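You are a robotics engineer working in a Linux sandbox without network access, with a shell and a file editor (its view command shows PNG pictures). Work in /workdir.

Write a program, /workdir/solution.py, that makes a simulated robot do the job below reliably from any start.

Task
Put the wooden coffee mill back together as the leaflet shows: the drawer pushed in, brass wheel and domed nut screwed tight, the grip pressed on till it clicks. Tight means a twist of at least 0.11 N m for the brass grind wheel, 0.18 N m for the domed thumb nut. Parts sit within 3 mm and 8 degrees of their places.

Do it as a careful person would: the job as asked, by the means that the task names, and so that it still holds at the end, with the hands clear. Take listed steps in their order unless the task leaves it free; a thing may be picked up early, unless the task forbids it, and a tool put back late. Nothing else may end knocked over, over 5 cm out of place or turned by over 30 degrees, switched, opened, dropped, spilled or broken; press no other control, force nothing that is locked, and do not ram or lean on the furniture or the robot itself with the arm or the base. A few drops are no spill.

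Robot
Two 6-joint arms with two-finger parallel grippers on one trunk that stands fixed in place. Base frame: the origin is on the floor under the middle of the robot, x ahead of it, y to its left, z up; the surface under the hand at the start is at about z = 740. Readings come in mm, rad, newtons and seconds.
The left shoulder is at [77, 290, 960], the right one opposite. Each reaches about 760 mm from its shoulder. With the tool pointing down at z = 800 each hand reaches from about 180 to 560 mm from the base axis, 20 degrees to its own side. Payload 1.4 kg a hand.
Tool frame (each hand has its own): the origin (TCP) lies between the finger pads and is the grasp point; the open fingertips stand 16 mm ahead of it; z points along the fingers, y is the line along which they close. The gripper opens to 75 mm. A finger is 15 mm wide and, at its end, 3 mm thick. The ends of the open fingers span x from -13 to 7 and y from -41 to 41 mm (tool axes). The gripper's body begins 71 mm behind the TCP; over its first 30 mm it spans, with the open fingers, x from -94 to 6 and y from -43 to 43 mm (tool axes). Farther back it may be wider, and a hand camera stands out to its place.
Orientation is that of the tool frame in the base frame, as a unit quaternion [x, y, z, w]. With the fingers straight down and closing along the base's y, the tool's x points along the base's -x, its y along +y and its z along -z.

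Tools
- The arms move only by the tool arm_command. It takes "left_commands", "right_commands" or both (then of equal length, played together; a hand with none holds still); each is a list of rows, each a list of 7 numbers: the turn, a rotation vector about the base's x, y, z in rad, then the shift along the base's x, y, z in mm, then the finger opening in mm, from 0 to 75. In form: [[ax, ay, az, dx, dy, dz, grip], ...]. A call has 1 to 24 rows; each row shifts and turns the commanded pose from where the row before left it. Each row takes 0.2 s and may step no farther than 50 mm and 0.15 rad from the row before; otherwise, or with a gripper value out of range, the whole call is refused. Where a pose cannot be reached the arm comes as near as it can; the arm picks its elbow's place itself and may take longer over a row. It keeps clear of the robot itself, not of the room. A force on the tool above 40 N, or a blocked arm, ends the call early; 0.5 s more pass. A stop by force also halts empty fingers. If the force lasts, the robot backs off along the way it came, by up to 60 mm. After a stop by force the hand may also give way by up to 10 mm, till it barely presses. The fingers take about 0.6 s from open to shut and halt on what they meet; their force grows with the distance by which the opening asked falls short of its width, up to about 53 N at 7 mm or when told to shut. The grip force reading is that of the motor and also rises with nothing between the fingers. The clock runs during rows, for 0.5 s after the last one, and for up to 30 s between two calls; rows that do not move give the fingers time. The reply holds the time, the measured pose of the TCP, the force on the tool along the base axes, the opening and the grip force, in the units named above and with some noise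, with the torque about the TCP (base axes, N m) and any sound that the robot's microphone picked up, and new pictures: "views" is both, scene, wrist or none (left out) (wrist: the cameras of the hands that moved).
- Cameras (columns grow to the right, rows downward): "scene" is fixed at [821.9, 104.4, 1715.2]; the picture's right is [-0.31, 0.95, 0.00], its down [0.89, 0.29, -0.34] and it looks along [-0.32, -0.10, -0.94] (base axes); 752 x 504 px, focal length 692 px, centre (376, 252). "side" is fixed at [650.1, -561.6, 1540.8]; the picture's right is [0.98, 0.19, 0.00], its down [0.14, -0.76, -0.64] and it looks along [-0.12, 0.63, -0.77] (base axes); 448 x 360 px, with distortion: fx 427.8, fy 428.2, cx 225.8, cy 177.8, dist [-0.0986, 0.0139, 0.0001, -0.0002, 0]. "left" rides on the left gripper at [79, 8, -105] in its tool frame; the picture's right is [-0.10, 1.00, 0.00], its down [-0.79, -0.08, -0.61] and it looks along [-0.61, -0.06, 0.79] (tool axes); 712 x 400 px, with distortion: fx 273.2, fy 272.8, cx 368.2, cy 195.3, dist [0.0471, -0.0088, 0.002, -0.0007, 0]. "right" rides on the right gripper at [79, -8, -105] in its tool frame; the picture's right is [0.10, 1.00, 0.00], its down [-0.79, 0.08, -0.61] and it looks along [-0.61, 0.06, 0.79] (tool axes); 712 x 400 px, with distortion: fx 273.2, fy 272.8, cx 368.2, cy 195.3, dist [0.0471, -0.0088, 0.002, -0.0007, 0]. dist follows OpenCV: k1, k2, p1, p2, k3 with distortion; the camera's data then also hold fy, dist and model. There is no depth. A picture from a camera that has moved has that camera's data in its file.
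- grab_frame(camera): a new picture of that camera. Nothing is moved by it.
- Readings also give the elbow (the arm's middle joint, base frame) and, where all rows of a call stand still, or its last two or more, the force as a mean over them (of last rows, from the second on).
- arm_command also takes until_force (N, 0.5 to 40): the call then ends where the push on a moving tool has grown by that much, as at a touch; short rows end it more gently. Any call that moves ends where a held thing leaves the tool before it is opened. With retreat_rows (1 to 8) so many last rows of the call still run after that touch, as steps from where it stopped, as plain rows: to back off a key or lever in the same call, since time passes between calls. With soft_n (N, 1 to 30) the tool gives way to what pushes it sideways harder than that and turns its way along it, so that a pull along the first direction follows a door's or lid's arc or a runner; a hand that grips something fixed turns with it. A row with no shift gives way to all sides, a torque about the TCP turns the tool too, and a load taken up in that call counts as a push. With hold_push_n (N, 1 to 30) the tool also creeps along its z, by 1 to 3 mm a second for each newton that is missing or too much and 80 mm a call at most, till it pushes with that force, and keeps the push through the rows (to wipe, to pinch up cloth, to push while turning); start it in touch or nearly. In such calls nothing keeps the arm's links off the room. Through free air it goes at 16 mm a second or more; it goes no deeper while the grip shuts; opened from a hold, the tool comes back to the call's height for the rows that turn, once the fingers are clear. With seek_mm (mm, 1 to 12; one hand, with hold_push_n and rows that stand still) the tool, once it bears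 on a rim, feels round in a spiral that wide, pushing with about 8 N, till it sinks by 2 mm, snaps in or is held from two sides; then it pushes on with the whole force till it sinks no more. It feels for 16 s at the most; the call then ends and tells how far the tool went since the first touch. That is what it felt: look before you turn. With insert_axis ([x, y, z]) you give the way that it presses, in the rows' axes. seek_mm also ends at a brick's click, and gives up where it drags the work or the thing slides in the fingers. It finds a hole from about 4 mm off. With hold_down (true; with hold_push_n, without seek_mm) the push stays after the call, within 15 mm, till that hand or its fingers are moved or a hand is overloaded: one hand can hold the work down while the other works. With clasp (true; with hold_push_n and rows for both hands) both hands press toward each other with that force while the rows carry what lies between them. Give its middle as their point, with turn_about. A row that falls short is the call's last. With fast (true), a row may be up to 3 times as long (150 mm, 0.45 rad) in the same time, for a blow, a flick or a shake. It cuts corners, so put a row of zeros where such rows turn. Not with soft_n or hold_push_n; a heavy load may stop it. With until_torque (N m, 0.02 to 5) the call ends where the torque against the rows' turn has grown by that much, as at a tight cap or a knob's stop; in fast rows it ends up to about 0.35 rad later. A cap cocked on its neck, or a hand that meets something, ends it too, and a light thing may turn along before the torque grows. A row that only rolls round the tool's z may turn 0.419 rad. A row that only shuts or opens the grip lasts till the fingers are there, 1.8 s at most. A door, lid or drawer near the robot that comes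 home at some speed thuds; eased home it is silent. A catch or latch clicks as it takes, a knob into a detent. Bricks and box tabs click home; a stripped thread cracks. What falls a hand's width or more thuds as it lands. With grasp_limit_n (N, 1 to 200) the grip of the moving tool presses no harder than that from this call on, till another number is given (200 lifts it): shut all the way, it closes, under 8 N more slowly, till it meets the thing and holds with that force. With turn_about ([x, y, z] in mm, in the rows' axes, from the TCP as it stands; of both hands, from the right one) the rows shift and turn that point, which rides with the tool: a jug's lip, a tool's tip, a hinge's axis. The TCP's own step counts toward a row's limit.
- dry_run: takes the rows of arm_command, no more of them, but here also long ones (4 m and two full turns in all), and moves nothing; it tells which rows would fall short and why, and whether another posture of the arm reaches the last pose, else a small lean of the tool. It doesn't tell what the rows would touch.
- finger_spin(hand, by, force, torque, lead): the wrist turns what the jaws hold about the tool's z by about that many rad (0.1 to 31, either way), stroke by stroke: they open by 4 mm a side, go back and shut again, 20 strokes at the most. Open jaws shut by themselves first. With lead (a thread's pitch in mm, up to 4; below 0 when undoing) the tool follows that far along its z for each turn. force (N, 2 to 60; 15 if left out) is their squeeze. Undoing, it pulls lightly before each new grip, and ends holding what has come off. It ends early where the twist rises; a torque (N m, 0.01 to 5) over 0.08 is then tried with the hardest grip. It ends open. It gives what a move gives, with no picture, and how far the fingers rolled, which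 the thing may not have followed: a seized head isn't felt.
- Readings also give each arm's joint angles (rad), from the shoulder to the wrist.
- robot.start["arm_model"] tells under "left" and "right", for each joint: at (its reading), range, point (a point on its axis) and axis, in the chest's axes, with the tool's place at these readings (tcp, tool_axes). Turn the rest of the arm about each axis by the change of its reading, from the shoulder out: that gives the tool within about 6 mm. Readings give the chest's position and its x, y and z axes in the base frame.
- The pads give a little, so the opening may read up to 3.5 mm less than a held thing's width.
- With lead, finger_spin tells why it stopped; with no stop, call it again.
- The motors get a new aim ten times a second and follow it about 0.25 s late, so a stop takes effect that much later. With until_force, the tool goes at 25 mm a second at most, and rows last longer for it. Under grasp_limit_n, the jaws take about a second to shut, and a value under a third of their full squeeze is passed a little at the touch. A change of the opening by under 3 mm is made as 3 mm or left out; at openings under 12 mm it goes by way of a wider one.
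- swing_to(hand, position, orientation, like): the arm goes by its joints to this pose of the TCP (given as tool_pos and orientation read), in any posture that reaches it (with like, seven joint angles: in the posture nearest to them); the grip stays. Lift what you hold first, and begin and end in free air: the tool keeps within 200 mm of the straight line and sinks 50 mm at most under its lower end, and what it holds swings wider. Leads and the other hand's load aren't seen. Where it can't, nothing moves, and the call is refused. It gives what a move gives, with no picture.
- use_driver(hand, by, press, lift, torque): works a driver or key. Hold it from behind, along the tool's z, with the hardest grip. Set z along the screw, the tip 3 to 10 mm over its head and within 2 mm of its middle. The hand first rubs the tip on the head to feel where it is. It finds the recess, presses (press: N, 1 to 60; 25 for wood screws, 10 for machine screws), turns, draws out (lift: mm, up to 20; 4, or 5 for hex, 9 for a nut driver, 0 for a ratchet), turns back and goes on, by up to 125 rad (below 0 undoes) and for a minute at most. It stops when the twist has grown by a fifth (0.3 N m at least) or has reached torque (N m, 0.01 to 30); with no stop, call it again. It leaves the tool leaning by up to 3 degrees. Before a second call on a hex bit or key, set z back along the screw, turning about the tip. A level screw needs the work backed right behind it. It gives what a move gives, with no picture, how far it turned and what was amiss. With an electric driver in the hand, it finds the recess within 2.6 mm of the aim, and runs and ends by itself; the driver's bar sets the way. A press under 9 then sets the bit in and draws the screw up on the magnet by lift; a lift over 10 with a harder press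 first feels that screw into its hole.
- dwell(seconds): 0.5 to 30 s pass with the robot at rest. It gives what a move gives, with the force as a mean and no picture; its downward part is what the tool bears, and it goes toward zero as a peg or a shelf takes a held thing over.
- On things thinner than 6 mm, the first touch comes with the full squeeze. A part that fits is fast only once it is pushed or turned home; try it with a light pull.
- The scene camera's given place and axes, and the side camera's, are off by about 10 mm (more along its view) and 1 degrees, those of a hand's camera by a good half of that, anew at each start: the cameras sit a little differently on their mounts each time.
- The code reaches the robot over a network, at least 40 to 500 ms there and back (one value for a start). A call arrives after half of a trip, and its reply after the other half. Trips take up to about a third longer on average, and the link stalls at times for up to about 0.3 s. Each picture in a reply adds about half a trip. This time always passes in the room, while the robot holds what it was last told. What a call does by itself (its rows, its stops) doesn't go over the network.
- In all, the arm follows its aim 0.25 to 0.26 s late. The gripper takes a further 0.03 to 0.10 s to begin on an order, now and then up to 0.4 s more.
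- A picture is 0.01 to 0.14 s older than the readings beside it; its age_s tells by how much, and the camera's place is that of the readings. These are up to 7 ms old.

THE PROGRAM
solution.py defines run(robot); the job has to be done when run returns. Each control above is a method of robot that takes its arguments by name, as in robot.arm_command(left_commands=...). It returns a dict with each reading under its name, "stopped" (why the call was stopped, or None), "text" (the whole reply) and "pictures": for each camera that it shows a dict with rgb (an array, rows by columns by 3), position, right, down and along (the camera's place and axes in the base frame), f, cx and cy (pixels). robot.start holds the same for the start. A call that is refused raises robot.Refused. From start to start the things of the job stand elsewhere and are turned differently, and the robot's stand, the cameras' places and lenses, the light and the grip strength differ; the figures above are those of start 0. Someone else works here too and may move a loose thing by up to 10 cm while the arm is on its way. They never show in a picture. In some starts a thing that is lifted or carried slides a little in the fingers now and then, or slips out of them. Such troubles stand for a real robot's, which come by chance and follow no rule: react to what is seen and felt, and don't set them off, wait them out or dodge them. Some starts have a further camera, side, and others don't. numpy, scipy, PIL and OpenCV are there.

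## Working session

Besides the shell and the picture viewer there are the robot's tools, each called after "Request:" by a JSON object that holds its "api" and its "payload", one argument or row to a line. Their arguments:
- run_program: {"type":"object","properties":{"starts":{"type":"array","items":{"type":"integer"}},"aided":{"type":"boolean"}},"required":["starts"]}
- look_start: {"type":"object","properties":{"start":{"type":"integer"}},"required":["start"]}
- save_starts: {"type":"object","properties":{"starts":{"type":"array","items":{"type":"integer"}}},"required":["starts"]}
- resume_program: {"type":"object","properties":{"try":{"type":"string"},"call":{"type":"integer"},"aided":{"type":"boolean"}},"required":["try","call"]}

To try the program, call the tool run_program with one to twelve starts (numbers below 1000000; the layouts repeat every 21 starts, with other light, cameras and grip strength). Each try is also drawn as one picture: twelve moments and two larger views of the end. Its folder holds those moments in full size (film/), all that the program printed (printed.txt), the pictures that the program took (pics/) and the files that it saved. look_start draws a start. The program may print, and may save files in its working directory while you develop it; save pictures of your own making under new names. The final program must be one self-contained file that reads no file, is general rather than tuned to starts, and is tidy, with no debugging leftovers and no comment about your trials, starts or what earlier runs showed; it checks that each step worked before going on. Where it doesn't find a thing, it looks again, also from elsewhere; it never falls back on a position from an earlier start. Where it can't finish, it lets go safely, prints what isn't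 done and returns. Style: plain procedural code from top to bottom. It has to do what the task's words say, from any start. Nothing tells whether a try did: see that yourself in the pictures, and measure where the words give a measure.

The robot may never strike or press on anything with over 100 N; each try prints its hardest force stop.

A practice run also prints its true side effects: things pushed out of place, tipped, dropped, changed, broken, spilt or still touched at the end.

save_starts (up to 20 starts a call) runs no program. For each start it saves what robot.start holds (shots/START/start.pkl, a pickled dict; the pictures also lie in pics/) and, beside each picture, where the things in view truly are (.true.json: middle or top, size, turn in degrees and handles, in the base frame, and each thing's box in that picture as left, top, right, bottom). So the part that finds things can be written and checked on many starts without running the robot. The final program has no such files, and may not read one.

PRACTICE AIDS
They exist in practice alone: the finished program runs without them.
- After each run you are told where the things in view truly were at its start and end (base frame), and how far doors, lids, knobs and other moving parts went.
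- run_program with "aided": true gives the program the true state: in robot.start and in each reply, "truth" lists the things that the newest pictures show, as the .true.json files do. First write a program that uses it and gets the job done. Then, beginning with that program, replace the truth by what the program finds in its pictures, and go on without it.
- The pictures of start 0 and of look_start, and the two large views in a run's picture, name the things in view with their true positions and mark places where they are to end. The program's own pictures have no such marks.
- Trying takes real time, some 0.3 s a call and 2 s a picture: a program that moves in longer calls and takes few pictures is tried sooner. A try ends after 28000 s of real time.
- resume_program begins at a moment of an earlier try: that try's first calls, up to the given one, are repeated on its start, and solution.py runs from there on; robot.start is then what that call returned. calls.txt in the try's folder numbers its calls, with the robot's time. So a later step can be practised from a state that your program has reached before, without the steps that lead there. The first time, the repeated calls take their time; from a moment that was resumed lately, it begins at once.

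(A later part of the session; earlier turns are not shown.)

```bash
cd /workdir/dev; cat p/3_vision.py p/4_calib.py
```

```text
# ---------------------------------------------------------------- seeing

def to_pixels(view, points):
    """Pixel places of points given in the camera's axes."""
    depth = np.maximum(points[..., 2], 1.0)
    x, y = np.clip(points[..., 0] / depth, -2, 2), np.clip(points[..., 1] / depth, -1.3, 1.3)
    (k1, k2, p1, p2, k3), lens = view["dist"], view["lens"]
    r = x * x + y * y
    gain = 1 + r * (k1 + r * (k2 + r * k3))
    return np.stack([lens[0, 0] * (x * gain + 2 * p1 * x * y + p2 * (r + 2 * x * x)) + lens[0, 2],
                     lens[1, 1] * (y * gain + p1 * (r + 2 * y * y) + 2 * p2 * x * y) + lens[1, 2]], -1)


def to_rays(view, pixels):
    """Directions, in the camera's axes, in which these pixels look."""
    flat = cv2.undistortPointsIter(np.asarray(pixels, float)[:, None], view["lens"], view["dist"], None, None, (3, 20, 1e-9))
    return np.c_[flat[:, 0], np.ones(len(flat))]


def values_at(image, pixels):
    """The values of the nearest pixels."""
    column, row = np.moveaxis(np.rint(pixels).astype(int), -1, 0)
    return image[np.clip(row, 0, image.shape[0] - 1), np.clip(column, 0, image.shape[1] - 1)]


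def hidden(points, triangles):
    """Which points lie behind one of the triangles; all in the camera's axes."""
    a, b, c = triangles[:, 0], triangles[:, 1], triangles[:, 2]
    volume = (a * np.cross(b, c)).sum(1)
    a, b, c, volume = (values[volume < -1e-3] for values in (a, b, c, volume))
    u, v, w = ((np.cross(p, q) / volume[:, None]) @ points.T for p, q in ((b, c), (c, a), (a, b)))
    return ((u >= 0) & (v >= 0) & (w >= 0) & (u + v + w > 1 + 0.7 / np.linalg.norm(points, axis=1))).any(0)


def outline(view, shape, place, screens=(), cell=3.0):
    """Indices of the edge points of a shape that the camera sees; place takes the shape to the camera's axes."""
    eye = -place[:3, 3] @ place[:3, :3]
    facing = np.einsum("nkj,nj->nk", shape["normals"], eye - shape["points"]) > 0
    index = np.r_[np.where(facing[:, 0] != facing[:, 1])[0], np.where(shape["sharp"] & facing.all(1))[0]]
    points = apply(place, shape["points"][index])
    pixels = to_pixels(view, points)
    keep = np.where((points[:, 2] > 25) & values_at(view["free"], pixels).astype(bool))[0]
    keep = keep[np.unique((pixels[keep] // cell) @ [1, 4096], return_index=True)[1]]
    for triangles in (apply(place, shape["triangles"]), *screens):
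        keep = keep[~hidden(points[keep], triangles)]
    return index[keep]


def edge_frame(view, points, along):
    """Pixel places and unit normals, in the picture, of edge points given in the camera's axes."""
    pixels = to_pixels(view, points)
    run = to_pixels(view, points + 0.1 * along) - pixels
    run /= np.linalg.norm(run, axis=-1, keepdims=True) + 1e-9
    return pixels, np.stack([-run[..., 1], run[..., 0]], -1)


def find_edges(view, pixels, normals, reach):
    """Distance along each normal to the likeliest edge in the picture, and how clear that edge is (0 to 1)."""
    steps = np.arange(-np.ceil(reach) - 1.5, np.ceil(reach) + 1.6, 0.5)
    runs = np.array([-1.2, 0, 1.2])[:, None] * (normals[:, ::-1] * [1, -1])[:, None]
    grid = (pixels[:, None] + steps[:, None] * normals[:, None])[:, :, None] + runs[:, None]
    samples = cv2.remap(view["image"], grid.reshape(len(pixels), -1, 2).astype(np.float32), None, cv2.INTER_LINEAR,
                        borderMode=cv2.BORDER_REPLICATE)
    profile = samples.reshape(len(pixels), len(steps), 3, 3).mean(2)
    slope = np.linalg.norm(profile[:, 2:] - profile[:, :-2], axis=-1)
    before, here, after = slope[:, :-2], slope[:, 1:-1], slope[:, 2:]
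    clear = ((here >= after) & (here > before)) * here ** 2 / (here ** 2 + 9.0 ** 2)
    row, best = np.arange(len(pixels)), (clear * here ** 0.25 * np.exp(-(steps[2:-2] / reach) ** 2)).argmax(1)
    between = np.clip((after - before) / (2 * here - before - after + 1e-6), -1, 1)[row, best]
    return steps[best + 2] + 0.25 * between, clear[row, best]


def edge_rows(view, shape, pose, index, reach):
    """For edge points of a shape: where they are in the room, the picture's offset there, its rate per mm and its weight."""
    place = np.linalg.inv(view["pose"]) @ pose
    points = apply(place, shape["points"][index])
    pixels, normals = edge_frame(view, points, shape["along"][index] @ place[:3, :3].T)
    offset, clear = find_edges(view, pixels, normals, reach)
    rate = ((to_pixels(view, points[:, None] + 0.01 * view["pose"][:3, :3]) - pixels[:, None]) * normals[:, None]).sum(-1) / 0.01
    return apply(pose, shape["points"][index]), offset, rate, clear / (1 + (offset / (0.4 * reach)) ** 2)


def camera_pose(picture):
    left, _, right = np.linalg.svd(np.column_stack([picture["right"], picture["down"], picture["along"]]))
    return pose_of(left @ right, picture["position"])


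def finger_poses(tool, gap):
    return {side: tool @ upright([0, side * gap / 2, 0]) for side in FINGERS}


def blot(mask, view, points, margin):
    """Blanks the part of a picture mask that these room points span."""
    local = apply(np.linalg.inv(view["pose"]), points)
    hull = cv2.convexHull(np.rint(to_pixels(view, local[local[:, 2] > 5])).astype(np.int32))
    if hull is not None:
        cv2.fillConvexPoly(mask, hull, 0)
        cv2.polylines(mask, [hull], True, 0, 2 * margin)


def view_of(camera, picture):
    """A picture with what the arms read when it was taken."""
    rgb = np.ascontiguousarray(picture["rgb"][..., :3])
    view = {"camera": camera, "rgb": rgb, "image": cv2.GaussianBlur(rgb, (0, 0), 0.6),
            "lens": np.array([[picture["f"], 0, picture["cx"] - 0.5], [0, picture.get("fy", picture["f"]), picture["cy"] - 0.5], [0, 0, 1]]),
            "dist": np.array(picture.get("dist", np.zeros(5)), float), "arms": {hand: (*posture(hand), gap_of(hand)) for hand in SIDE}}
    if camera not in SIDE:
        view["slack"] = SCENE_SLACK / (15 if camera in LINK else 1)
        return placed_view(view, LINK.get(camera, camera_pose(picture)))
    view["joints"], view["lag"], view["gap"], view["slack"] = *view["arms"][camera], POSE_SLACK
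    return placed_view(view, true_tool(camera, view["joints"], view["lag"]) @ eye_of(camera))


def placed_view(view, pose):
    """A view with its camera at this pose, and with the robot's own body masked out."""
    view = {**view, "pose": pose, "free": np.pad(np.ones(np.subtract(view["rgb"].shape[:2], 8), np.uint8), 4), "fingers": {}}
    view.pop("slope", None)
    for hand, (joints, lag, gap) in view["arms"].items():
        if hand == view["camera"]:
            tool = view["tool"] = pose @ np.linalg.inv(eye_of(hand))
            blot(view["free"], view, apply(tool, slab([(52, 62, -92), (52, 62, -60)], -42)[0]), 5)
        else:
            tool = true_tool(hand, joints, lag)
            centres, radii = arm_balls(hand, link_joints(hand, tool)[None], np.zeros((0, 4)))
            centres = apply(np.linalg.inv(pose), centres[0])
            for centre, pixel, radius in zip(centres, to_pixels(view, centres), radii):
                if centre[2] > radius:
                    cv2.circle(view["free"], np.rint(pixel).astype(int), int(view["lens"][0, 0] * (radius + 4) / centre[2]), 0, -1)
        view["fingers"][hand] = [apply(place, FINGERS[side]["triangles"]) for side, place in finger_poses(tool, gap).items()]
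    return view


def eye_of(hand):
    """The hand camera's pose in the axes of the fingers."""
    return np.linalg.inv(ARM[hand]["fingers"]) @ mount_of(hand, ARM[hand]["errors"])


def look(camera):
    return view_of(camera, LINK["robot"].grab_frame(camera=camera)["pictures"][camera])


def seen_edges(view, name, pose, others, cell=3.0):
    """The outline of a thing, less what the fingers and the other things cover."""
    to_camera = np.linalg.inv(view["pose"])
    sight = pose[:3, 3] - view["pose"][:3, 3]
    screens = [triangles for pair in view["fingers"].values() for triangles in pair]
    for other, other_pose in others.items():
        offset = other_pose[:3, 3] - view["pose"][:3, 3]
        aside = np.linalg.norm(offset - sight * np.clip(offset @ sight / (sight @ sight), 0, 1))
        if other != name and aside < EXTENT[name] + EXTENT[other]:
            screens.append(apply(other_pose, SHAPES[other]["triangles"]))
    return outline(view, SHAPES[name], to_camera @ pose, [apply(to_camera, triangles) for triangles in screens], cell)


def fit(views, poses, spreads, reaches):
    """Moves things, and the cameras within their slack, till the things' outlines lie on the pictures' edges.

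    What is mounted goes along with the mill. Returns the new poses, for each thing the share of its outline that lies
    on an edge and that outline's length, and the cameras' poses.
    """
    names, views = list(poses), [dict(view) for view in views]
    members = [(i, name, np.eye(4)) for i, name in enumerate(names)]
    members += [(names.index(MILL), name, np.linalg.inv(WORLD[MILL]) @ WORLD[name]) for name in MOUNTED if MILL in poses and name not in poses]
    first = np.array([*poses.values(), *(view["pose"] for view in views)])
    trust = 1 / np.concatenate([spreads[name] * [1, 1, 1, 1, 1, 0.01 if name in ROUND else 1] for name in names]
                               + [view["slack"] for view in views]) ** 2
    now, edges = first, {}
    for turn, reach in enumerate(reaches):
        system, pull = np.diag(trust), -trust * step_between(first, now).ravel()
        placed = {**WORLD, **{name: now[i] @ relative for i, name, relative in members}}
        on_edge, total = np.zeros(len(names)), np.zeros(len(names))
        for k, view in enumerate(views, len(names)):
            view["pose"] = now[k]
            for i, name, _ in members:
                if turn % 2 == 0:
                    edges[k, name] = seen_edges(view, name, placed[name], placed)
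                if len(edges[k, name]) < 4:
                    continue
                points, offset, rate, weight = edge_rows(view, SHAPES[name], placed[name], edges[k, name], reach)
                rows = np.c_[rate, np.cross(points - now[i, :3, 3], rate), -rate, -np.cross(points - now[k, :3, 3], rate)]
                where = np.r_[6 * i:6 * i + 6, 6 * k:6 * k + 6]
                system[np.ix_(where, where)] += rows.T @ (rows * weight[:, None]) / EDGE_NOISE ** 2
                pull[where] += rows.T @ (weight * offset) / EDGE_NOISE ** 2
                on_edge[i] += (weight > 0.12).sum()
                total[i] += len(weight)
        now = nudged(now, np.linalg.solve(system, pull).reshape(-1, 6))
    return dict(zip(names, now)), {name: (on_edge[i] / max(total[i], 1), total[i]) for i, name in enumerate(names)}, now[len(names):]


def slope_map(view, mask):
    """Per pixel, the doubled direction of the picture's edge there, scaled by how clear that edge is."""
    smooth = cv2.GaussianBlur(view["rgb"].astype(np.float32), (0, 0), 1.0)
    across, down = (cv2.Sobel(smooth, -1, *way) / 8 for way in ((1, 0), (0, 1)))
    terms = np.dstack([(across ** 2 - down ** 2).sum(2), 2 * (across * down).sum(2)])
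    return (terms * (mask / ((across ** 2 + down ** 2).sum(2) + 16))[..., None]).astype(np.float16)


def sampled(view, image, points, shifts):
    """For each shift of some room points, what an image of the view holds where they come to lie; yields it in parts."""
    to_camera = np.linalg.inv(view["pose"])
    for part in np.array_split(shifts, len(shifts) * len(points) // 60000 + 1):
        yield values_at(image, to_pixels(view, apply(to_camera, points) + (part @ to_camera[:3, :3].T)[:, None]))


def edge_score(view, name, pose, shifts, others):
    """For each shift of a thing: how much of its outline runs along edges, and that outline's length."""
    index = seen_edges(view, name, pose, others, 4.0)
    if not len(index):
        return np.zeros(len(shifts)), 0
    if "slope" not in view:
        view["slope"] = slope_map(view, view["free"])
    index = index[::len(index) // 160 + 1]
    place, points = np.linalg.inv(view["pose"]) @ pose, SHAPES[name]["points"][index]
    x, y = edge_frame(view, apply(place, points), SHAPES[name]["along"][index] @ place[:3, :3].T)[1].T
    return np.concatenate([np.maximum(slope[..., 0] * (x * x - y * y) + slope[..., 1] * 2 * x * y, 0).sum(1)
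                           for slope in sampled(view, view["slope"], apply(pose, points), shifts)]), len(index)


def grid(span, step, heights=(0,)):
    line = np.arange(-np.ceil(span / step), np.ceil(span / step) + 1) * step
    return np.stack(np.meshgrid(line, line, heights), -1).reshape(-1, 3)


def best_place(views, name, poses, shifts):
    """Of some poses of a thing, each with some shifts, the one whose outline the pictures bear out best."""
    scores = []
    for pose in poses:
        parts = [edge_score(view, name, pose, shifts, WORLD) for view in views]
        scores.append(sum(score for score, _ in parts) / (sum(count for _, count in parts) + 10))
    which, shift = np.unravel_index(np.argmax(scores), np.shape(scores))
    return shifted(poses[which], shifts[shift]), scores[which][shift]


def best_turn(views, name, pose):
    """The turn of a thing about its own axis that the pictures bear out best."""
    return best_place(views, name, pose @ upright(np.zeros(3), np.arange(-20, 21) * DEGREE), np.zeros((1, 3)))[0]


# ---------------------------------------------------------------- calibration

def picture_features(view):
    """Distinct points of a picture, as directions from the camera, and their descriptors."""
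    sift = cv2.SIFT_create(1500, 3, 0.02, 10, 1.6, enable_precise_upscale=True)
    mask = view["free"].copy()
    for triangles in view["fingers"][view["camera"]]:
        blot(mask, view, triangles.reshape(-1, 3), 20)
    keys, words = sift.detectAndCompute(cv2.cvtColor(view["rgb"], cv2.COLOR_RGB2GRAY), mask)
    if words is None:
        return np.zeros((0, 2)), np.zeros((0, 128), np.float32)
    return to_rays(view, np.array([key.pt for key in keys]))[:, :2], np.sqrt(words / words.sum(1, keepdims=True))


def point_tracks(views):
    """Points seen in three pictures or more: each sighting's picture, point and direction."""
    features = [picture_features(view) for view in views]
    first = np.r_[0, np.cumsum([len(rays) for rays, _ in features])]
    pairs = []
    for i, j in zip(*np.tril_indices(len(views), -1)):
        (rays_i, words_i), (rays_j, words_j) = features[i], features[j]
        if min(len(rays_i), len(rays_j)) < 20:
            continue
        likeness = words_i @ words_j.T
        rows, best = np.arange(len(rays_i)), likeness.argmax(1)
        mutual, top = likeness.argmax(0)[best] == rows, likeness[rows, best]
        likeness[rows, best] = 0
        rows = rows[mutual & (1 - top < 0.56 * (1 - likeness.max(1)))]
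        if len(rows) < 15:
            continue
        found, agrees = cv2.findEssentialMat(rays_i[rows], rays_j[best[rows]], np.eye(3), cv2.USAC_MAGSAC, 0.999, 0.003)
        if found is not None and (agrees > 0).sum() >= 14:
            rows = rows[agrees[:, 0] > 0]
            pairs.append([first[i] + rows, first[j] + best[rows]])
    if not pairs:
        raise Trouble("the hand cameras see too little to be calibrated")
    pairs = np.concatenate(pairs, axis=1)
    count, point = connected_components(sparse.coo_matrix((np.ones(pairs.shape[1]), pairs), (first[-1],) * 2), False)
    picture = np.repeat(np.arange(len(views)), np.diff(first))
    sightings = np.bincount(point)
    pictures = np.bincount(np.unique(np.c_[point, picture], axis=0)[:, 0], minlength=count)
    keep = ((sightings >= 3) & (sightings == pictures))[point]
    return picture[keep], np.unique(point[keep], return_inverse=True)[1], np.vstack([rays for rays, _ in features])[keep]


def summed(index, values, count):
    total = np.zeros((count,) + values.shape[1:])
    np.add.at(total, index, values)
    return total


def modelled_cameras(views, errors):
    """The cameras' poses for the arms' errors, and how they change with these."""
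    poses, slopes = [], np.zeros((len(views), 6, 2, errors.shape[1]))
    for k, view in enumerate(views):
        hand, which = view["camera"], list(SIDE).index(view["camera"])
        varied = errors[which] + 1e-5 * np.eye(errors.shape[1] + 1, errors.shape[1])
        links = view["joints"] + joint_error(varied, gravity_load(hand, view["joints"]), view["lag"])
        pose = base_of(hand, varied) @ chain(hand, links)[0] @ mount_of(hand, varied)
        poses.append(pose[-1])
        slopes[k, :, which] = step_between(pose[-1], pose[:-1]).T / 1e-5
    return np.array(poses), slopes.reshape(6 * len(views), -1)


def calibrate(views):
    """Finds both arms' errors by bundle adjustment; returns how many points of each picture agree with them."""
    picture, point, seen = point_tracks(views)
    count, size = point.max() + 1, len(views)
    usual, variance = np.tile(USUAL_ERRORS, 2), np.tile(ERROR_SPREAD, 2) ** 2
    errors = usual.copy()
    poses = modelled_cameras(views, errors.reshape(2, -1))[0]
    middle = poses[:, :3, 3].mean(0)

    # Points are kept as unit 4-vectors, so that far ones do no harm.
    eyes = (poses[picture, :3, 3] - middle) / 300
    rays = np.einsum("nij,nj->ni", poses[picture, :3, :3], np.c_[seen, np.ones(len(seen))])
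    rays /= np.linalg.norm(rays, axis=1, keepdims=True)
    across = np.eye(3) - rays[:, :, None] * rays[:, None]
    meeting = np.linalg.solve(summed(point, across, count) + 1e-9 * np.eye(3), summed(point, across @ eyes[..., None], count))[..., 0]
    eye, ray = (summed(point, v, count) / np.bincount(point)[:, None] for v in (eyes, rays))
    depth = ((meeting - eye) * ray).sum(1, keepdims=True)
    points = np.c_[eye + ray * np.where(depth < 0.3, 7, np.minimum(depth, 10)), np.ones(count)]

    for turn in range(36):
        points /= np.linalg.norm(points, axis=1, keepdims=True)
        tangent = np.swapaxes(np.linalg.svd(points[:, None])[2][:, 1:], 1, 2)
        eyes, axes, nearness = (poses[picture, :3, 3] - middle) / 300, poses[picture, :3, :3], points[point, 3:]
        sight = points[point, :3] - nearness * eyes
        local = np.einsum("nji,nj->ni", axes, sight)
        depth = np.maximum(local[:, 2:], 1e-3)
        miss = 273 * (local[:, :2] / depth - seen)
        slope = np.concatenate([np.broadcast_to(np.eye(2), (len(seen), 2, 2)), -(local[:, :2] / depth)[..., None]], 2)
        slope = 273 / depth[..., None] * slope @ np.swapaxes(axes, 1, 2)
        by_pose = np.concatenate([-slope * nearness[..., None] / 300, np.cross(slope, sight[:, None])], 2)
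        by_point = np.concatenate([slope, -slope @ eyes[..., None]], 2) @ tangent[point]
        distance = np.linalg.norm(miss, axis=1)
        weight = (local[:, 2] > 1e-3) / (1 + (distance / max(0.5, 30 * 0.8 ** turn)) ** 2) ** (1 if turn < 26 else 2) / 0.4 ** 2
        pose_rows, point_rows = (np.swapaxes(v, 1, 2) * weight[:, None, None] for v in (by_pose, by_point))
        point_system = summed(point, point_rows @ by_point, count)
        damping = 1 + 1e-4 * (turn < 28) * np.trace(point_system, axis1=1, axis2=2)
        point_inverse = np.linalg.inv(point_system + np.eye(3) * damping[:, None, None])
        point_pull = summed(point, point_rows @ miss[..., None], count)
        coupling = np.zeros((size, 6, count, 3))
        coupling[picture, :, point] = pose_rows @ by_point
        coupling = coupling.reshape(6 * size, count, 3)
        reduced = np.einsum("anj,njk->ank", coupling, point_inverse, optimize=True).reshape(6 * size, -1)
        system = linalg.block_diag(*summed(picture, pose_rows @ by_pose, size)) - reduced @ coupling.reshape(6 * size, -1).T
        pull = summed(picture, pose_rows @ miss[..., None], size).ravel() - reduced @ point_pull.ravel()

        # The arm model ties the cameras together; its errors follow from where the cameras come to lie.
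        modelled, slopes = modelled_cameras(views, errors.reshape(2, -1))
        tie = np.linalg.inv(slopes * variance @ slopes.T + np.diag(np.tile(POSE_SLACK, size) ** 2))
        stray = step_between(modelled, poses).ravel() + slopes @ (errors - usual)
        step = -np.linalg.solve(system + tie, pull + tie @ stray)
        errors = usual + variance * (slopes.T @ tie @ (stray + step))
        poses = nudged(poses, step.reshape(size, 6))
        move = -point_inverse @ (point_pull + np.tensordot(step, coupling, 1)[..., None])
        points += (tangent @ move)[..., 0] * np.minimum(1, 0.2 / (np.linalg.norm(move, axis=1) + 1e-9))

    for hand, found in zip(SIDE, errors.reshape(2, -1)):
        ARM[hand].update(errors=found, base=base_of(hand, found))
    for view, pose in zip(views, poses):
        view["pose"] = pose
    return np.bincount(picture[distance < 1], minlength=size)
```

```bash
cd /workdir/dev; cat p/5_motion.py p/6_survey.py
```

```text
# ---------------------------------------------------------------- keeping clear

def hand_balls(hand, gap, load=None):
    """Balls (x, y, z, radius) in the tool's axes that cover the fingers and what they hold."""
    balls = [(x, side * (gap / 2 + thick), z, thick + 0.5) for side in (1, -1)
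             for back, thick, z in ((-8, 1.2, 14), (-14, 2, 7), (-19, 2.6, -1), (-24, 3.5, -11), (-29, 5.5, -23), (-36, 8.5, -38), (-48, 11.5, -55))
             for x in np.linspace(back, 6 - thick, 4)]
    if load is not None:
        name, hold = load
        points = SHAPES[name]["points"]
        points = points[np.unique(points // (EXTENT[name] / 4) @ [1, 99, 9999], return_index=True)[1]]
        balls += [(*point, 0.0) for point in apply(hold, points)]
    return np.array(balls)


def arm_balls(hand, links, balls):
    """Centres and radii of these balls on the tool, and of further ones that cover the arm, for each row of joints."""
    tool, (root, knee, bend, cuff, palm, under) = chain(hand, links)
    body = [(x, y, -86, 17) for x in (-9, -44, -79) for y in (-31, 0, 31)] + [(-44, 0, z, 33) for z in (-110, -135, -160, -180)]
    camera = ([(x, 6 * SIDE[hand], -124, 9) for x in (0, 20, 40, 60)] + [(83, 8 * SIDE[hand], -123, 14)]
              + [(x, y + 8 * SIDE[hand], z, 2) for x, z in ((99.5, -123), (87.5, -108)) for y in (-9, 9)])
    balls, tool = np.r_[balls, body, camera], tool @ ARM[hand]["fingers"]
    upper, fore = np.linspace(0.35, 1, 13)[:, None], np.linspace(0.15, 1, 11)[:, None]
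    centres = np.concatenate([balls[:, :3] @ np.swapaxes(tool[:, :3, :3], 1, 2) + tool[:, None, :3, 3],
                              root[:, None] + upper * (knee - root)[:, None], bend[:, None] + fore * (cuff - bend)[:, None],
                              np.stack([(5 * root + knee) / 6, knee, cuff, palm - 55 * under, cuff - 45 * under], 1)], 1)
    return apply(ARM[hand]["base"], centres), np.r_[balls[:, 3], np.full(13, 30.5), np.full(11, 29), 40, 45, 42, 38, 30]


def solids_of(name, pose):
    return [(pose @ local, half, rounding) for local, half, rounding in SOLIDS[name]]


def solids_but(*names):
    """The solids of all things but these, and of the places that are not this job's."""
    return KEEP_OUT + [solid for name, pose in WORLD.items() if name not in names for solid in solids_of(name, pose)]


def distance_to(solids, points):
    """How far each point lies outside of the nearest solid."""
    nearest = np.full(points.shape[:-1], np.inf)
    for pose, half, rounding in solids:
        x, y, z = np.moveaxis(abs((points - pose[:3, 3]) @ pose[:3, :3]) - half + [rounding, rounding, 0], -1, 0)
        flat = np.hypot(np.maximum(x, 0), np.maximum(y, 0)) + np.minimum(np.maximum(x, y), 0) - rounding
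        nearest = np.minimum(nearest, np.hypot(np.maximum(flat, 0), np.maximum(z, 0)) + np.minimum(np.maximum(flat, z), 0))
    return nearest


def clearance(hand, links, balls, solids, both=True):
    """The least distance from the arm to the solids, the table and the other arm, for each row of joints.

    The fingers and their load may come down to the table.
    """
    centres, radii = arm_balls(hand, links, balls)
    room = np.minimum(distance_to(solids, centres), centres[..., 2] - TABLE + 8 * (np.arange(len(radii)) < len(balls))) - radii
    if both:
        other = OTHER[hand]
        others, other_radii = arm_balls(other, link_joints(other, tool_now(other))[None], hand_balls(other, gap_of(other))[1::4])
        apart = cdist(centres.reshape(-1, 3), others[0]) - other_radii
        room = np.minimum(room, apart.min(1).reshape(room.shape) - radii - 6)
    return room.min(1)


def room_for(hand, tools, balls, solids, both=True):
    """The clearance at true tool poses, of any array shape; -100 where the arm does not reach."""
    links = link_joints(hand, tools.reshape(-1, 4, 4))
    left = range_left(hand, links)
    room, within = np.full(len(links), -100.0), np.where(left > 0)[0]
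    for part in np.array_split(within, len(within) // 400 + 1):
        if len(part):
            room[part] = np.minimum(clearance(hand, links[part], balls, solids, both), 4 + 200 * left[part])
    return room.reshape(tools.shape[:-2])


def route(hand, goal, margin, gap):
    """Corners of a way in joint space from where the arm is to the goal's joints."""
    arm = ARM[hand]
    balls, solids = hand_balls(hand, gap, arm["load"]), solids_but(*(arm["load"] or ())[:1])
    start = link_joints(hand, tool_now(hand))
    ends = np.array([start, goal])
    end_room = np.minimum(clearance(hand, ends, balls, solids), margin) - 1

    def passable(a, b):
        links = a + (b - a) * np.linspace(0, 1, int(abs(b - a).max() / 0.025) + 2)[:, None]
        needed = np.minimum((end_room + 50 * abs(links[:, None] - ends).max(2)).min(1), margin)
        return (clearance(hand, links, balls, solids) >= needed).all()

    random = np.random.default_rng(0)
    trees, way = ([[start]], [[goal]]), [start, goal] if passable(start, goal) else None
    for turn in range(1500):
        if way:
            break
        near, far = trees[turn % 2], trees[1 - turn % 2]
        wander = 0.15 + turn / 600
        corner = near[random.integers(len(near))][-1] + wander * (random.normal(0, [0.5, 1, 1, 1, 0.6, 0.6]) - [0, 0.6, 0, 0, 0, 0])
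        branch = min(near, key=lambda path: abs(path[-1] - corner).sum())
        if range_left(hand, corner) > 0 and clearance(hand, corner[None], balls, solids)[0] > margin and passable(branch[-1], corner):
            near.append(branch + [corner])
            for other in sorted(far, key=lambda path: abs(path[-1] - corner).sum())[:2]:
                if not way and passable(corner, other[-1]):
                    way = (near[-1] + other[::-1])[::1 - 2 * (turn % 2)]
    if not way:
        raise Trouble(f"the {hand} arm finds no free way")
    corners = way[:1]
    while len(way) > 1:
        way = way[next(k for k in range(len(way) - 1, 0, -1) if k == 1 or passable(way[0], way[k])):]
        corners.append(way[0])
    return corners


# ---------------------------------------------------------------- moving

def read_pose(hand):
    reading = LINK["reading"]
    return pose_of(Rotation.from_quat(reading[hand + "_orientation"]).as_matrix(), reading[hand + "_tool_pos"])


def posture(hand):
    """The motors' angles, and by how much they trail their aim."""
    joints = unchain(hand, read_pose(hand))
    return joints, unchain(hand, ARM[hand]["aim"]) - joints


def tool_now(hand):
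    return true_tool(hand, *posture(hand))


def gap_of(hand):
    return float(np.clip(LINK["reading"][hand + "_finger_gap"], 0, 75))


def force_on(hand):
    reading = LINK["reading"]
    return np.array(reading.get(hand + "_mean force", reading[hand + "_force"]), float)


def send(hand, aims, opening=None, rest=1, **options):
    """Sets the fingers, plays a row of commanded poses and rests for some rows; returns why it was stopped, if it was."""
    arm, steps = ARM[hand], []
    if opening is not None:
        arm["opening"], steps = float(np.clip(opening, 0, 75)), [np.zeros(6)]
    for aim in aims:
        # The robot takes shifts in tenths of a millimetre.
        steps.append(np.rint(step_between(arm["aim"], aim) * ROW_GRAIN) / ROW_GRAIN)
        arm["aim"] = nudged(arm["aim"], steps[-1])
    rows = np.array([[*step[3:], *step[:3], arm["opening"]] for step in steps + [np.zeros(6)] * rest])
    for part in np.array_split(rows, -(-len(rows) // 24)):
        LINK["reading"] = LINK["robot"].arm_command(**{hand + "_commands": part.tolist()}, **options)
        LINK["heard"] += str(LINK["reading"].get("heard", ""))
        stopped = LINK["reading"]["stopped"] or next((key for key in LINK["reading"] if "out of reach" in key), None)
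        if stopped:
            arm["aim"] = read_pose(hand)
            break
    if arm["load"]:
        name, hold = arm["load"]
        WORLD[name] = tool_now(hand) @ hold
        if gap_of(hand) < 0.3 * arm["held"]:
            arm["load"] = None
            del WORLD[name]
            raise Trouble(f"the {name} slipped out of the fingers")
    return stopped


def paced(poses, pace, turn=0.11):
    """Picks rows from a fine row of poses: they ease in and out, and none is longer than pace (mm) or turn."""
    steps = step_between(poses[:-1], poses[1:])
    length = np.r_[0, np.cumsum(np.maximum(np.linalg.norm(steps[:, :3], axis=1) / pace, np.linalg.norm(steps[:, 3:], axis=1) / turn) + 1e-9)]
    count = int(np.ceil(length[-1] + min(2.5, 2 * length[-1])))
    speed = np.minimum(np.minimum(np.arange(1, count + 1), np.arange(count, 0, -1)), 3)
    at = np.interp(np.cumsum(speed) / speed.sum() * length[-1], length, np.arange(len(poses)))
    index = np.minimum(at.astype(int), len(steps) - 1)
    return nudged(poses[index], steps[index] * (at - index)[:, None])


def between(start, end, count=12):
    return nudged(start, np.linspace(0, 1, count)[:, None] * step_between(start, end))


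def aims_for(hand, tools, push=None):
    """The motors' angles for true poses, led by what it takes to bear the load and to push (N, N m) at the tool."""
    arm = ARM[hand]
    motors = motor_joints(hand, link_joints(hand, tools))
    wrench = np.r_[0, 0, WEIGHT.get(arm["load"][0], 0) if arm["load"] else 0, 0, 0, 0] + (0 if push is None else push)
    return motors + (jacobian(hand, motors) @ wrench[..., None])[..., 0] / STIFFNESS


def follow(hand, tools, pace=20.0, push=None, **options):
    """Moves through a fine row of true poses, which begins where the tool is."""
    aims = aims_for(hand, tools, push)
    aims += FRICTION * np.clip(np.gradient(aims, axis=0) * len(aims) / (2 * FRICTION), -1, 1)
    aims += np.linspace(1, 0, len(aims))[:, None] * (unchain(hand, ARM[hand]["aim"]) - aims[0])
    return send(hand, paced(chain(hand, np.clip(aims, JOINT_LOW, JOINT_HIGH))[0], pace), **options)


def glide(hand, tool, pace=15.0, **options):
    return follow(hand, between(tool_now(hand), tool), pace, **options)


def travel(hand, tool, pace=32.0, margin=14.0, **options):
    """Goes to a true pose by a free way."""
    corners = route(hand, link_joints(hand, tool), margin, options.get("opening", gap_of(hand)))
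    for a, b in zip(corners, corners[1:]):
        if follow(hand, ARM[hand]["base"] @ chain(hand, np.linspace(a, b, 40))[0] @ ARM[hand]["fingers"], pace, **options):
            raise Trouble(f"the {hand} arm was stopped on its way")


def settle(hand, tool, flat=0.6, high=1.0, tries=8):
    """Leads the motors till the soft arm rests at a true pose; returns whether it got there."""
    gain, last = np.ones(6), np.zeros(6)
    for attempt in range(tries + 1):
        now = tool_now(hand)
        miss = step_between(now, tool)
        if np.hypot(*miss[:2]) < flat and abs(miss[2]) < high and np.linalg.norm(miss[3:]) < 0.8 * DEGREE:
            return True
        if attempt < tries:
            aim = unchain(hand, ARM[hand]["aim"])
            change = link_joints(hand, tool) - link_joints(hand, now)
            lead = aim - aims_for(hand, now)
            loose = np.clip(FRICTION - lead * np.sign(change), 0, 2 * FRICTION) * np.clip(change / (0.5 * FRICTION), -1, 1)
            gain, last = np.where(change * last < 0, 0.65 * gain, np.minimum(1.2 * gain, 1)), change
            goal = np.clip(aim + gain * (change + 0.7 * loose), JOINT_LOW, JOINT_HIGH)
            send(hand, paced(chain(hand, np.linspace(aim, goal, 6))[0], 15))
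    return False


# ---------------------------------------------------------------- getting to know the room

def begin(robot):
    LINK.update(robot=robot, reading=robot.start, heard="")
    for hand in SIDE:
        ARM[hand] = {"mount": np.linalg.inv(read_pose(hand)) @ camera_pose(robot.start["pictures"][hand]),
                     "errors": USUAL_ERRORS, "base": base_of(hand, USUAL_ERRORS), "fingers": np.eye(4),
                     "aim": read_pose(hand), "opening": 75.0, "load": None, "held": 0.0}


def park(hand):
    rest = tool_pose([390, 400 * SIDE[hand], 1020], 0, 20 * DEGREE)
    if np.linalg.norm(step_between(tool_now(hand), rest)[:3]) > 30:
        travel(hand, rest)


def watching(hand, eyes, target, pitches, turns=0.0):
    """Tool poses that put the hand's camera at these places, facing a target."""
    sight = target - eyes
    tools = tool_pose(np.zeros(3), np.arctan2(sight[:, 1], sight[:, 0]) + turns, pitches)
    return shifted(tools, eyes - tools[:, :3, :3] @ eye_of(hand)[:3, 3])


def calibration_views(hand, count=17):
    """Pictures of the work from postures that are as unlike as can be."""
    random, target = np.random.default_rng(1), WORLD[MILL][:3, 3] + 70 * UP
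    eyes = random.uniform([370, 30, 830], [660, 340, 1060], (2500, 3)) * [1, SIDE[hand], 1]
    sight = target - eyes
    pitches = np.arctan2(np.hypot(*sight.T[:2]), -sight[:, 2]) + random.uniform(-38, -10, len(eyes)) * DEGREE
    tools = watching(hand, eyes, target, pitches, random.uniform(-0.45, 0.45, len(eyes)))
    tools = (tools @ upright(np.zeros(3), random.uniform(-0.25, 0.25, len(eyes))))[abs(pitches - 0.45) < 0.53]
    tools = tools[room_for(hand, tools, hand_balls(hand, 75), solids_but()) > 32]
    links = link_joints(hand, tools) * [1.5, 1, 1, 1, 1, 0.7]
    chosen = [0]
    while len(chosen) < count:
        chosen.append(int(cdist(links, links[chosen]).min(1).argmax()))
    views, last = [], chosen[0]
    while chosen:
        last = chosen.pop(int(cdist(links[[last]], links[chosen]).argmin()))
        travel(hand, tools[last], margin=24, opening=(75, 45, 20)[len(views) % 3], rest=2)
        views.append(look(hand))
    park(hand)
    return views


def find_fingers(hand, views):
    """Finds where the fingers stand before the hand's camera."""
    fingers, camera = np.eye(4), mount_of(hand, ARM[hand]["errors"])
    trust = 1 / np.r_[1.5, 1.5, 1.5, np.full(3, 0.3 * DEGREE)] ** 2
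    for reach in (6, 4, 3, 2, 1.5, 1.5):
        system, pull = np.diag(trust), -trust * step_between(np.eye(4), fingers)
        for view in views:
            view = {**view, "pose": camera}
            places = {side: np.linalg.inv(camera) @ pose for side, pose in finger_poses(fingers, view["gap"]).items()}
            for side, place in places.items():
                shape = {**FINGERS[side], "sharp": FINGERS[side]["sharp"] & False}
                index = outline(view, shape, place, [apply(places[-side], FINGERS[-side]["triangles"])])
                index = index[shape["points"][index, 2] > -35]
                if len(index) > 4:
                    points, offset, rate, weight = edge_rows(view, shape, camera @ place, index, reach)
                    rows = np.c_[rate, np.cross(points, rate)]
                    system += rows.T @ (rows * weight[:, None]) / len(views)
                    pull += rows.T @ (weight * offset) / len(views)
        fingers = nudged(fingers, np.linalg.solve(system, pull))
    ARM[hand]["fingers"] = fingers


def calibrate_arms():
    """Calibrates both arms while the things' places are known only roughly; returns the pictures taken."""
    rough = [box(320, 450, TABLE, TABLE + 30, (610, 0)), post(95, TABLE, TABLE + 85, WORLD[MILL][:2, 3]),
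             post(25, TABLE, TABLE + 195, WORLD[MILL][:2, 3])]
    KEEP_OUT.extend(rough)
    views = [view for hand in SIDE for view in calibration_views(hand)]
    del KEEP_OUT[-len(rough):]
    agreeing = calibrate(views)
    for hand in SIDE:
        own = [view for view in views if view["camera"] == hand]
        if sum(count > 25 for view, count in zip(views, agreeing) if view["camera"] == hand) < 9:
            raise Trouble(f"the {hand} arm could not be calibrated")
        find_fingers(hand, own)
    return [placed_view({**view, "slack": POSE_SLACK / 4}, view["pose"]) for view in views]


def level_on_mill(views):
    """Finds the mill in the hands' pictures and sets the room's frame level with its foot; returns the views in that frame."""
    turned = WORLD[MILL] @ upright(np.zeros(3), np.arange(-1, 2) * 3 * DEGREE)
    mill, _ = best_place(views[::4], MILL, turned, grid(54, 3, np.arange(-12, 13, 4)))
    mill = fit(views[::2], {MILL: mill}, {MILL: np.r_[5, 5, 5, np.full(3, 2 * DEGREE)]}, (8, 6, 4, 3, 2, 2))[0][MILL]
    mill, _ = best_place(views, MILL, mill @ ALIKE[MILL], np.zeros((1, 3)))
    poses, quality, _ = fit(views, {MILL: mill}, {MILL: np.r_[5, 5, 5, np.full(3, 2 * DEGREE)]}, (3, 2, 1.5, 1.2))
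    if quality[MILL][0] < 0.45:
        raise Trouble("the hand cameras do not find the mill")
    WORLD[MILL] = upright([*poses[MILL][:2, 3], TABLE], yaw_of(poses[MILL]))
    change = WORLD[MILL] @ np.linalg.inv(poses[MILL])
    for hand in SIDE:
        ARM[hand]["base"] = change @ ARM[hand]["base"]
    return [placed_view(view, change @ view["pose"]) for view in views]


def register(scene, views):
    """Finds from the known things where the scene camera truly is; returns its view from there."""
    poses, _, cameras = fit([scene] + views, dict(WORLD), dict.fromkeys(WORLD, STANDING), (8, 6, 4, 3, 2, 2, 1.5, 1.2))
    WORLD.update(poses)
    LINK["scene"] = cameras[0]
    return placed_view(scene, cameras[0])


def find_all(views, scene):
    """Finds the leaflet and the parts, the large ones first."""
    seen, _ = best_place([scene], MILL, [WORLD[MILL]], grid(60, 1.5))
    scene = placed_view(scene, shifted(scene["pose"], WORLD[MILL][:3, 3] - seen[:3, 3]))
    WORLD[LEAFLET] = fit(views, {LEAFLET: find_leaflet(scene)}, {LEAFLET: STANDING}, (12, 9, 6, 4, 3, 2, 1.5, 1.2))[0][LEAFLET]
    for names, slack in ((EASIEST_FIRST[:4], 12), (EASIEST_FIRST[4:], 4)):
        scene = register(scene, views[::2])
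        for name in names:
            locate(name, [{**scene, "slack": SCENE_SLACK * slack / 60}], views, slack)
    register(scene, views)


def survey():
    """Gets to know the arms, the cameras and the things on the table."""
    for hand in SIDE:
        glide(hand, tool_pose(tool_now(hand)[:3, 3] + [30, 0, 35], 0, 20 * DEGREE), 25)
    for hand in SIDE:
        park(hand)
    scene = look("scene")
    for _, pose in sightings(scene, MILL, 1):
        WORLD[MILL], WORLD[LEAFLET] = pose, find_leaflet(scene)
    if MILL not in WORLD:
        raise Trouble("the mill is not seen")
    views = level_on_mill(calibrate_arms())
    find_all(views, look("scene"))
    WORLD[SPINDLE] = WORLD[MILL]
    MOUNTED.append(SPINDLE)
```

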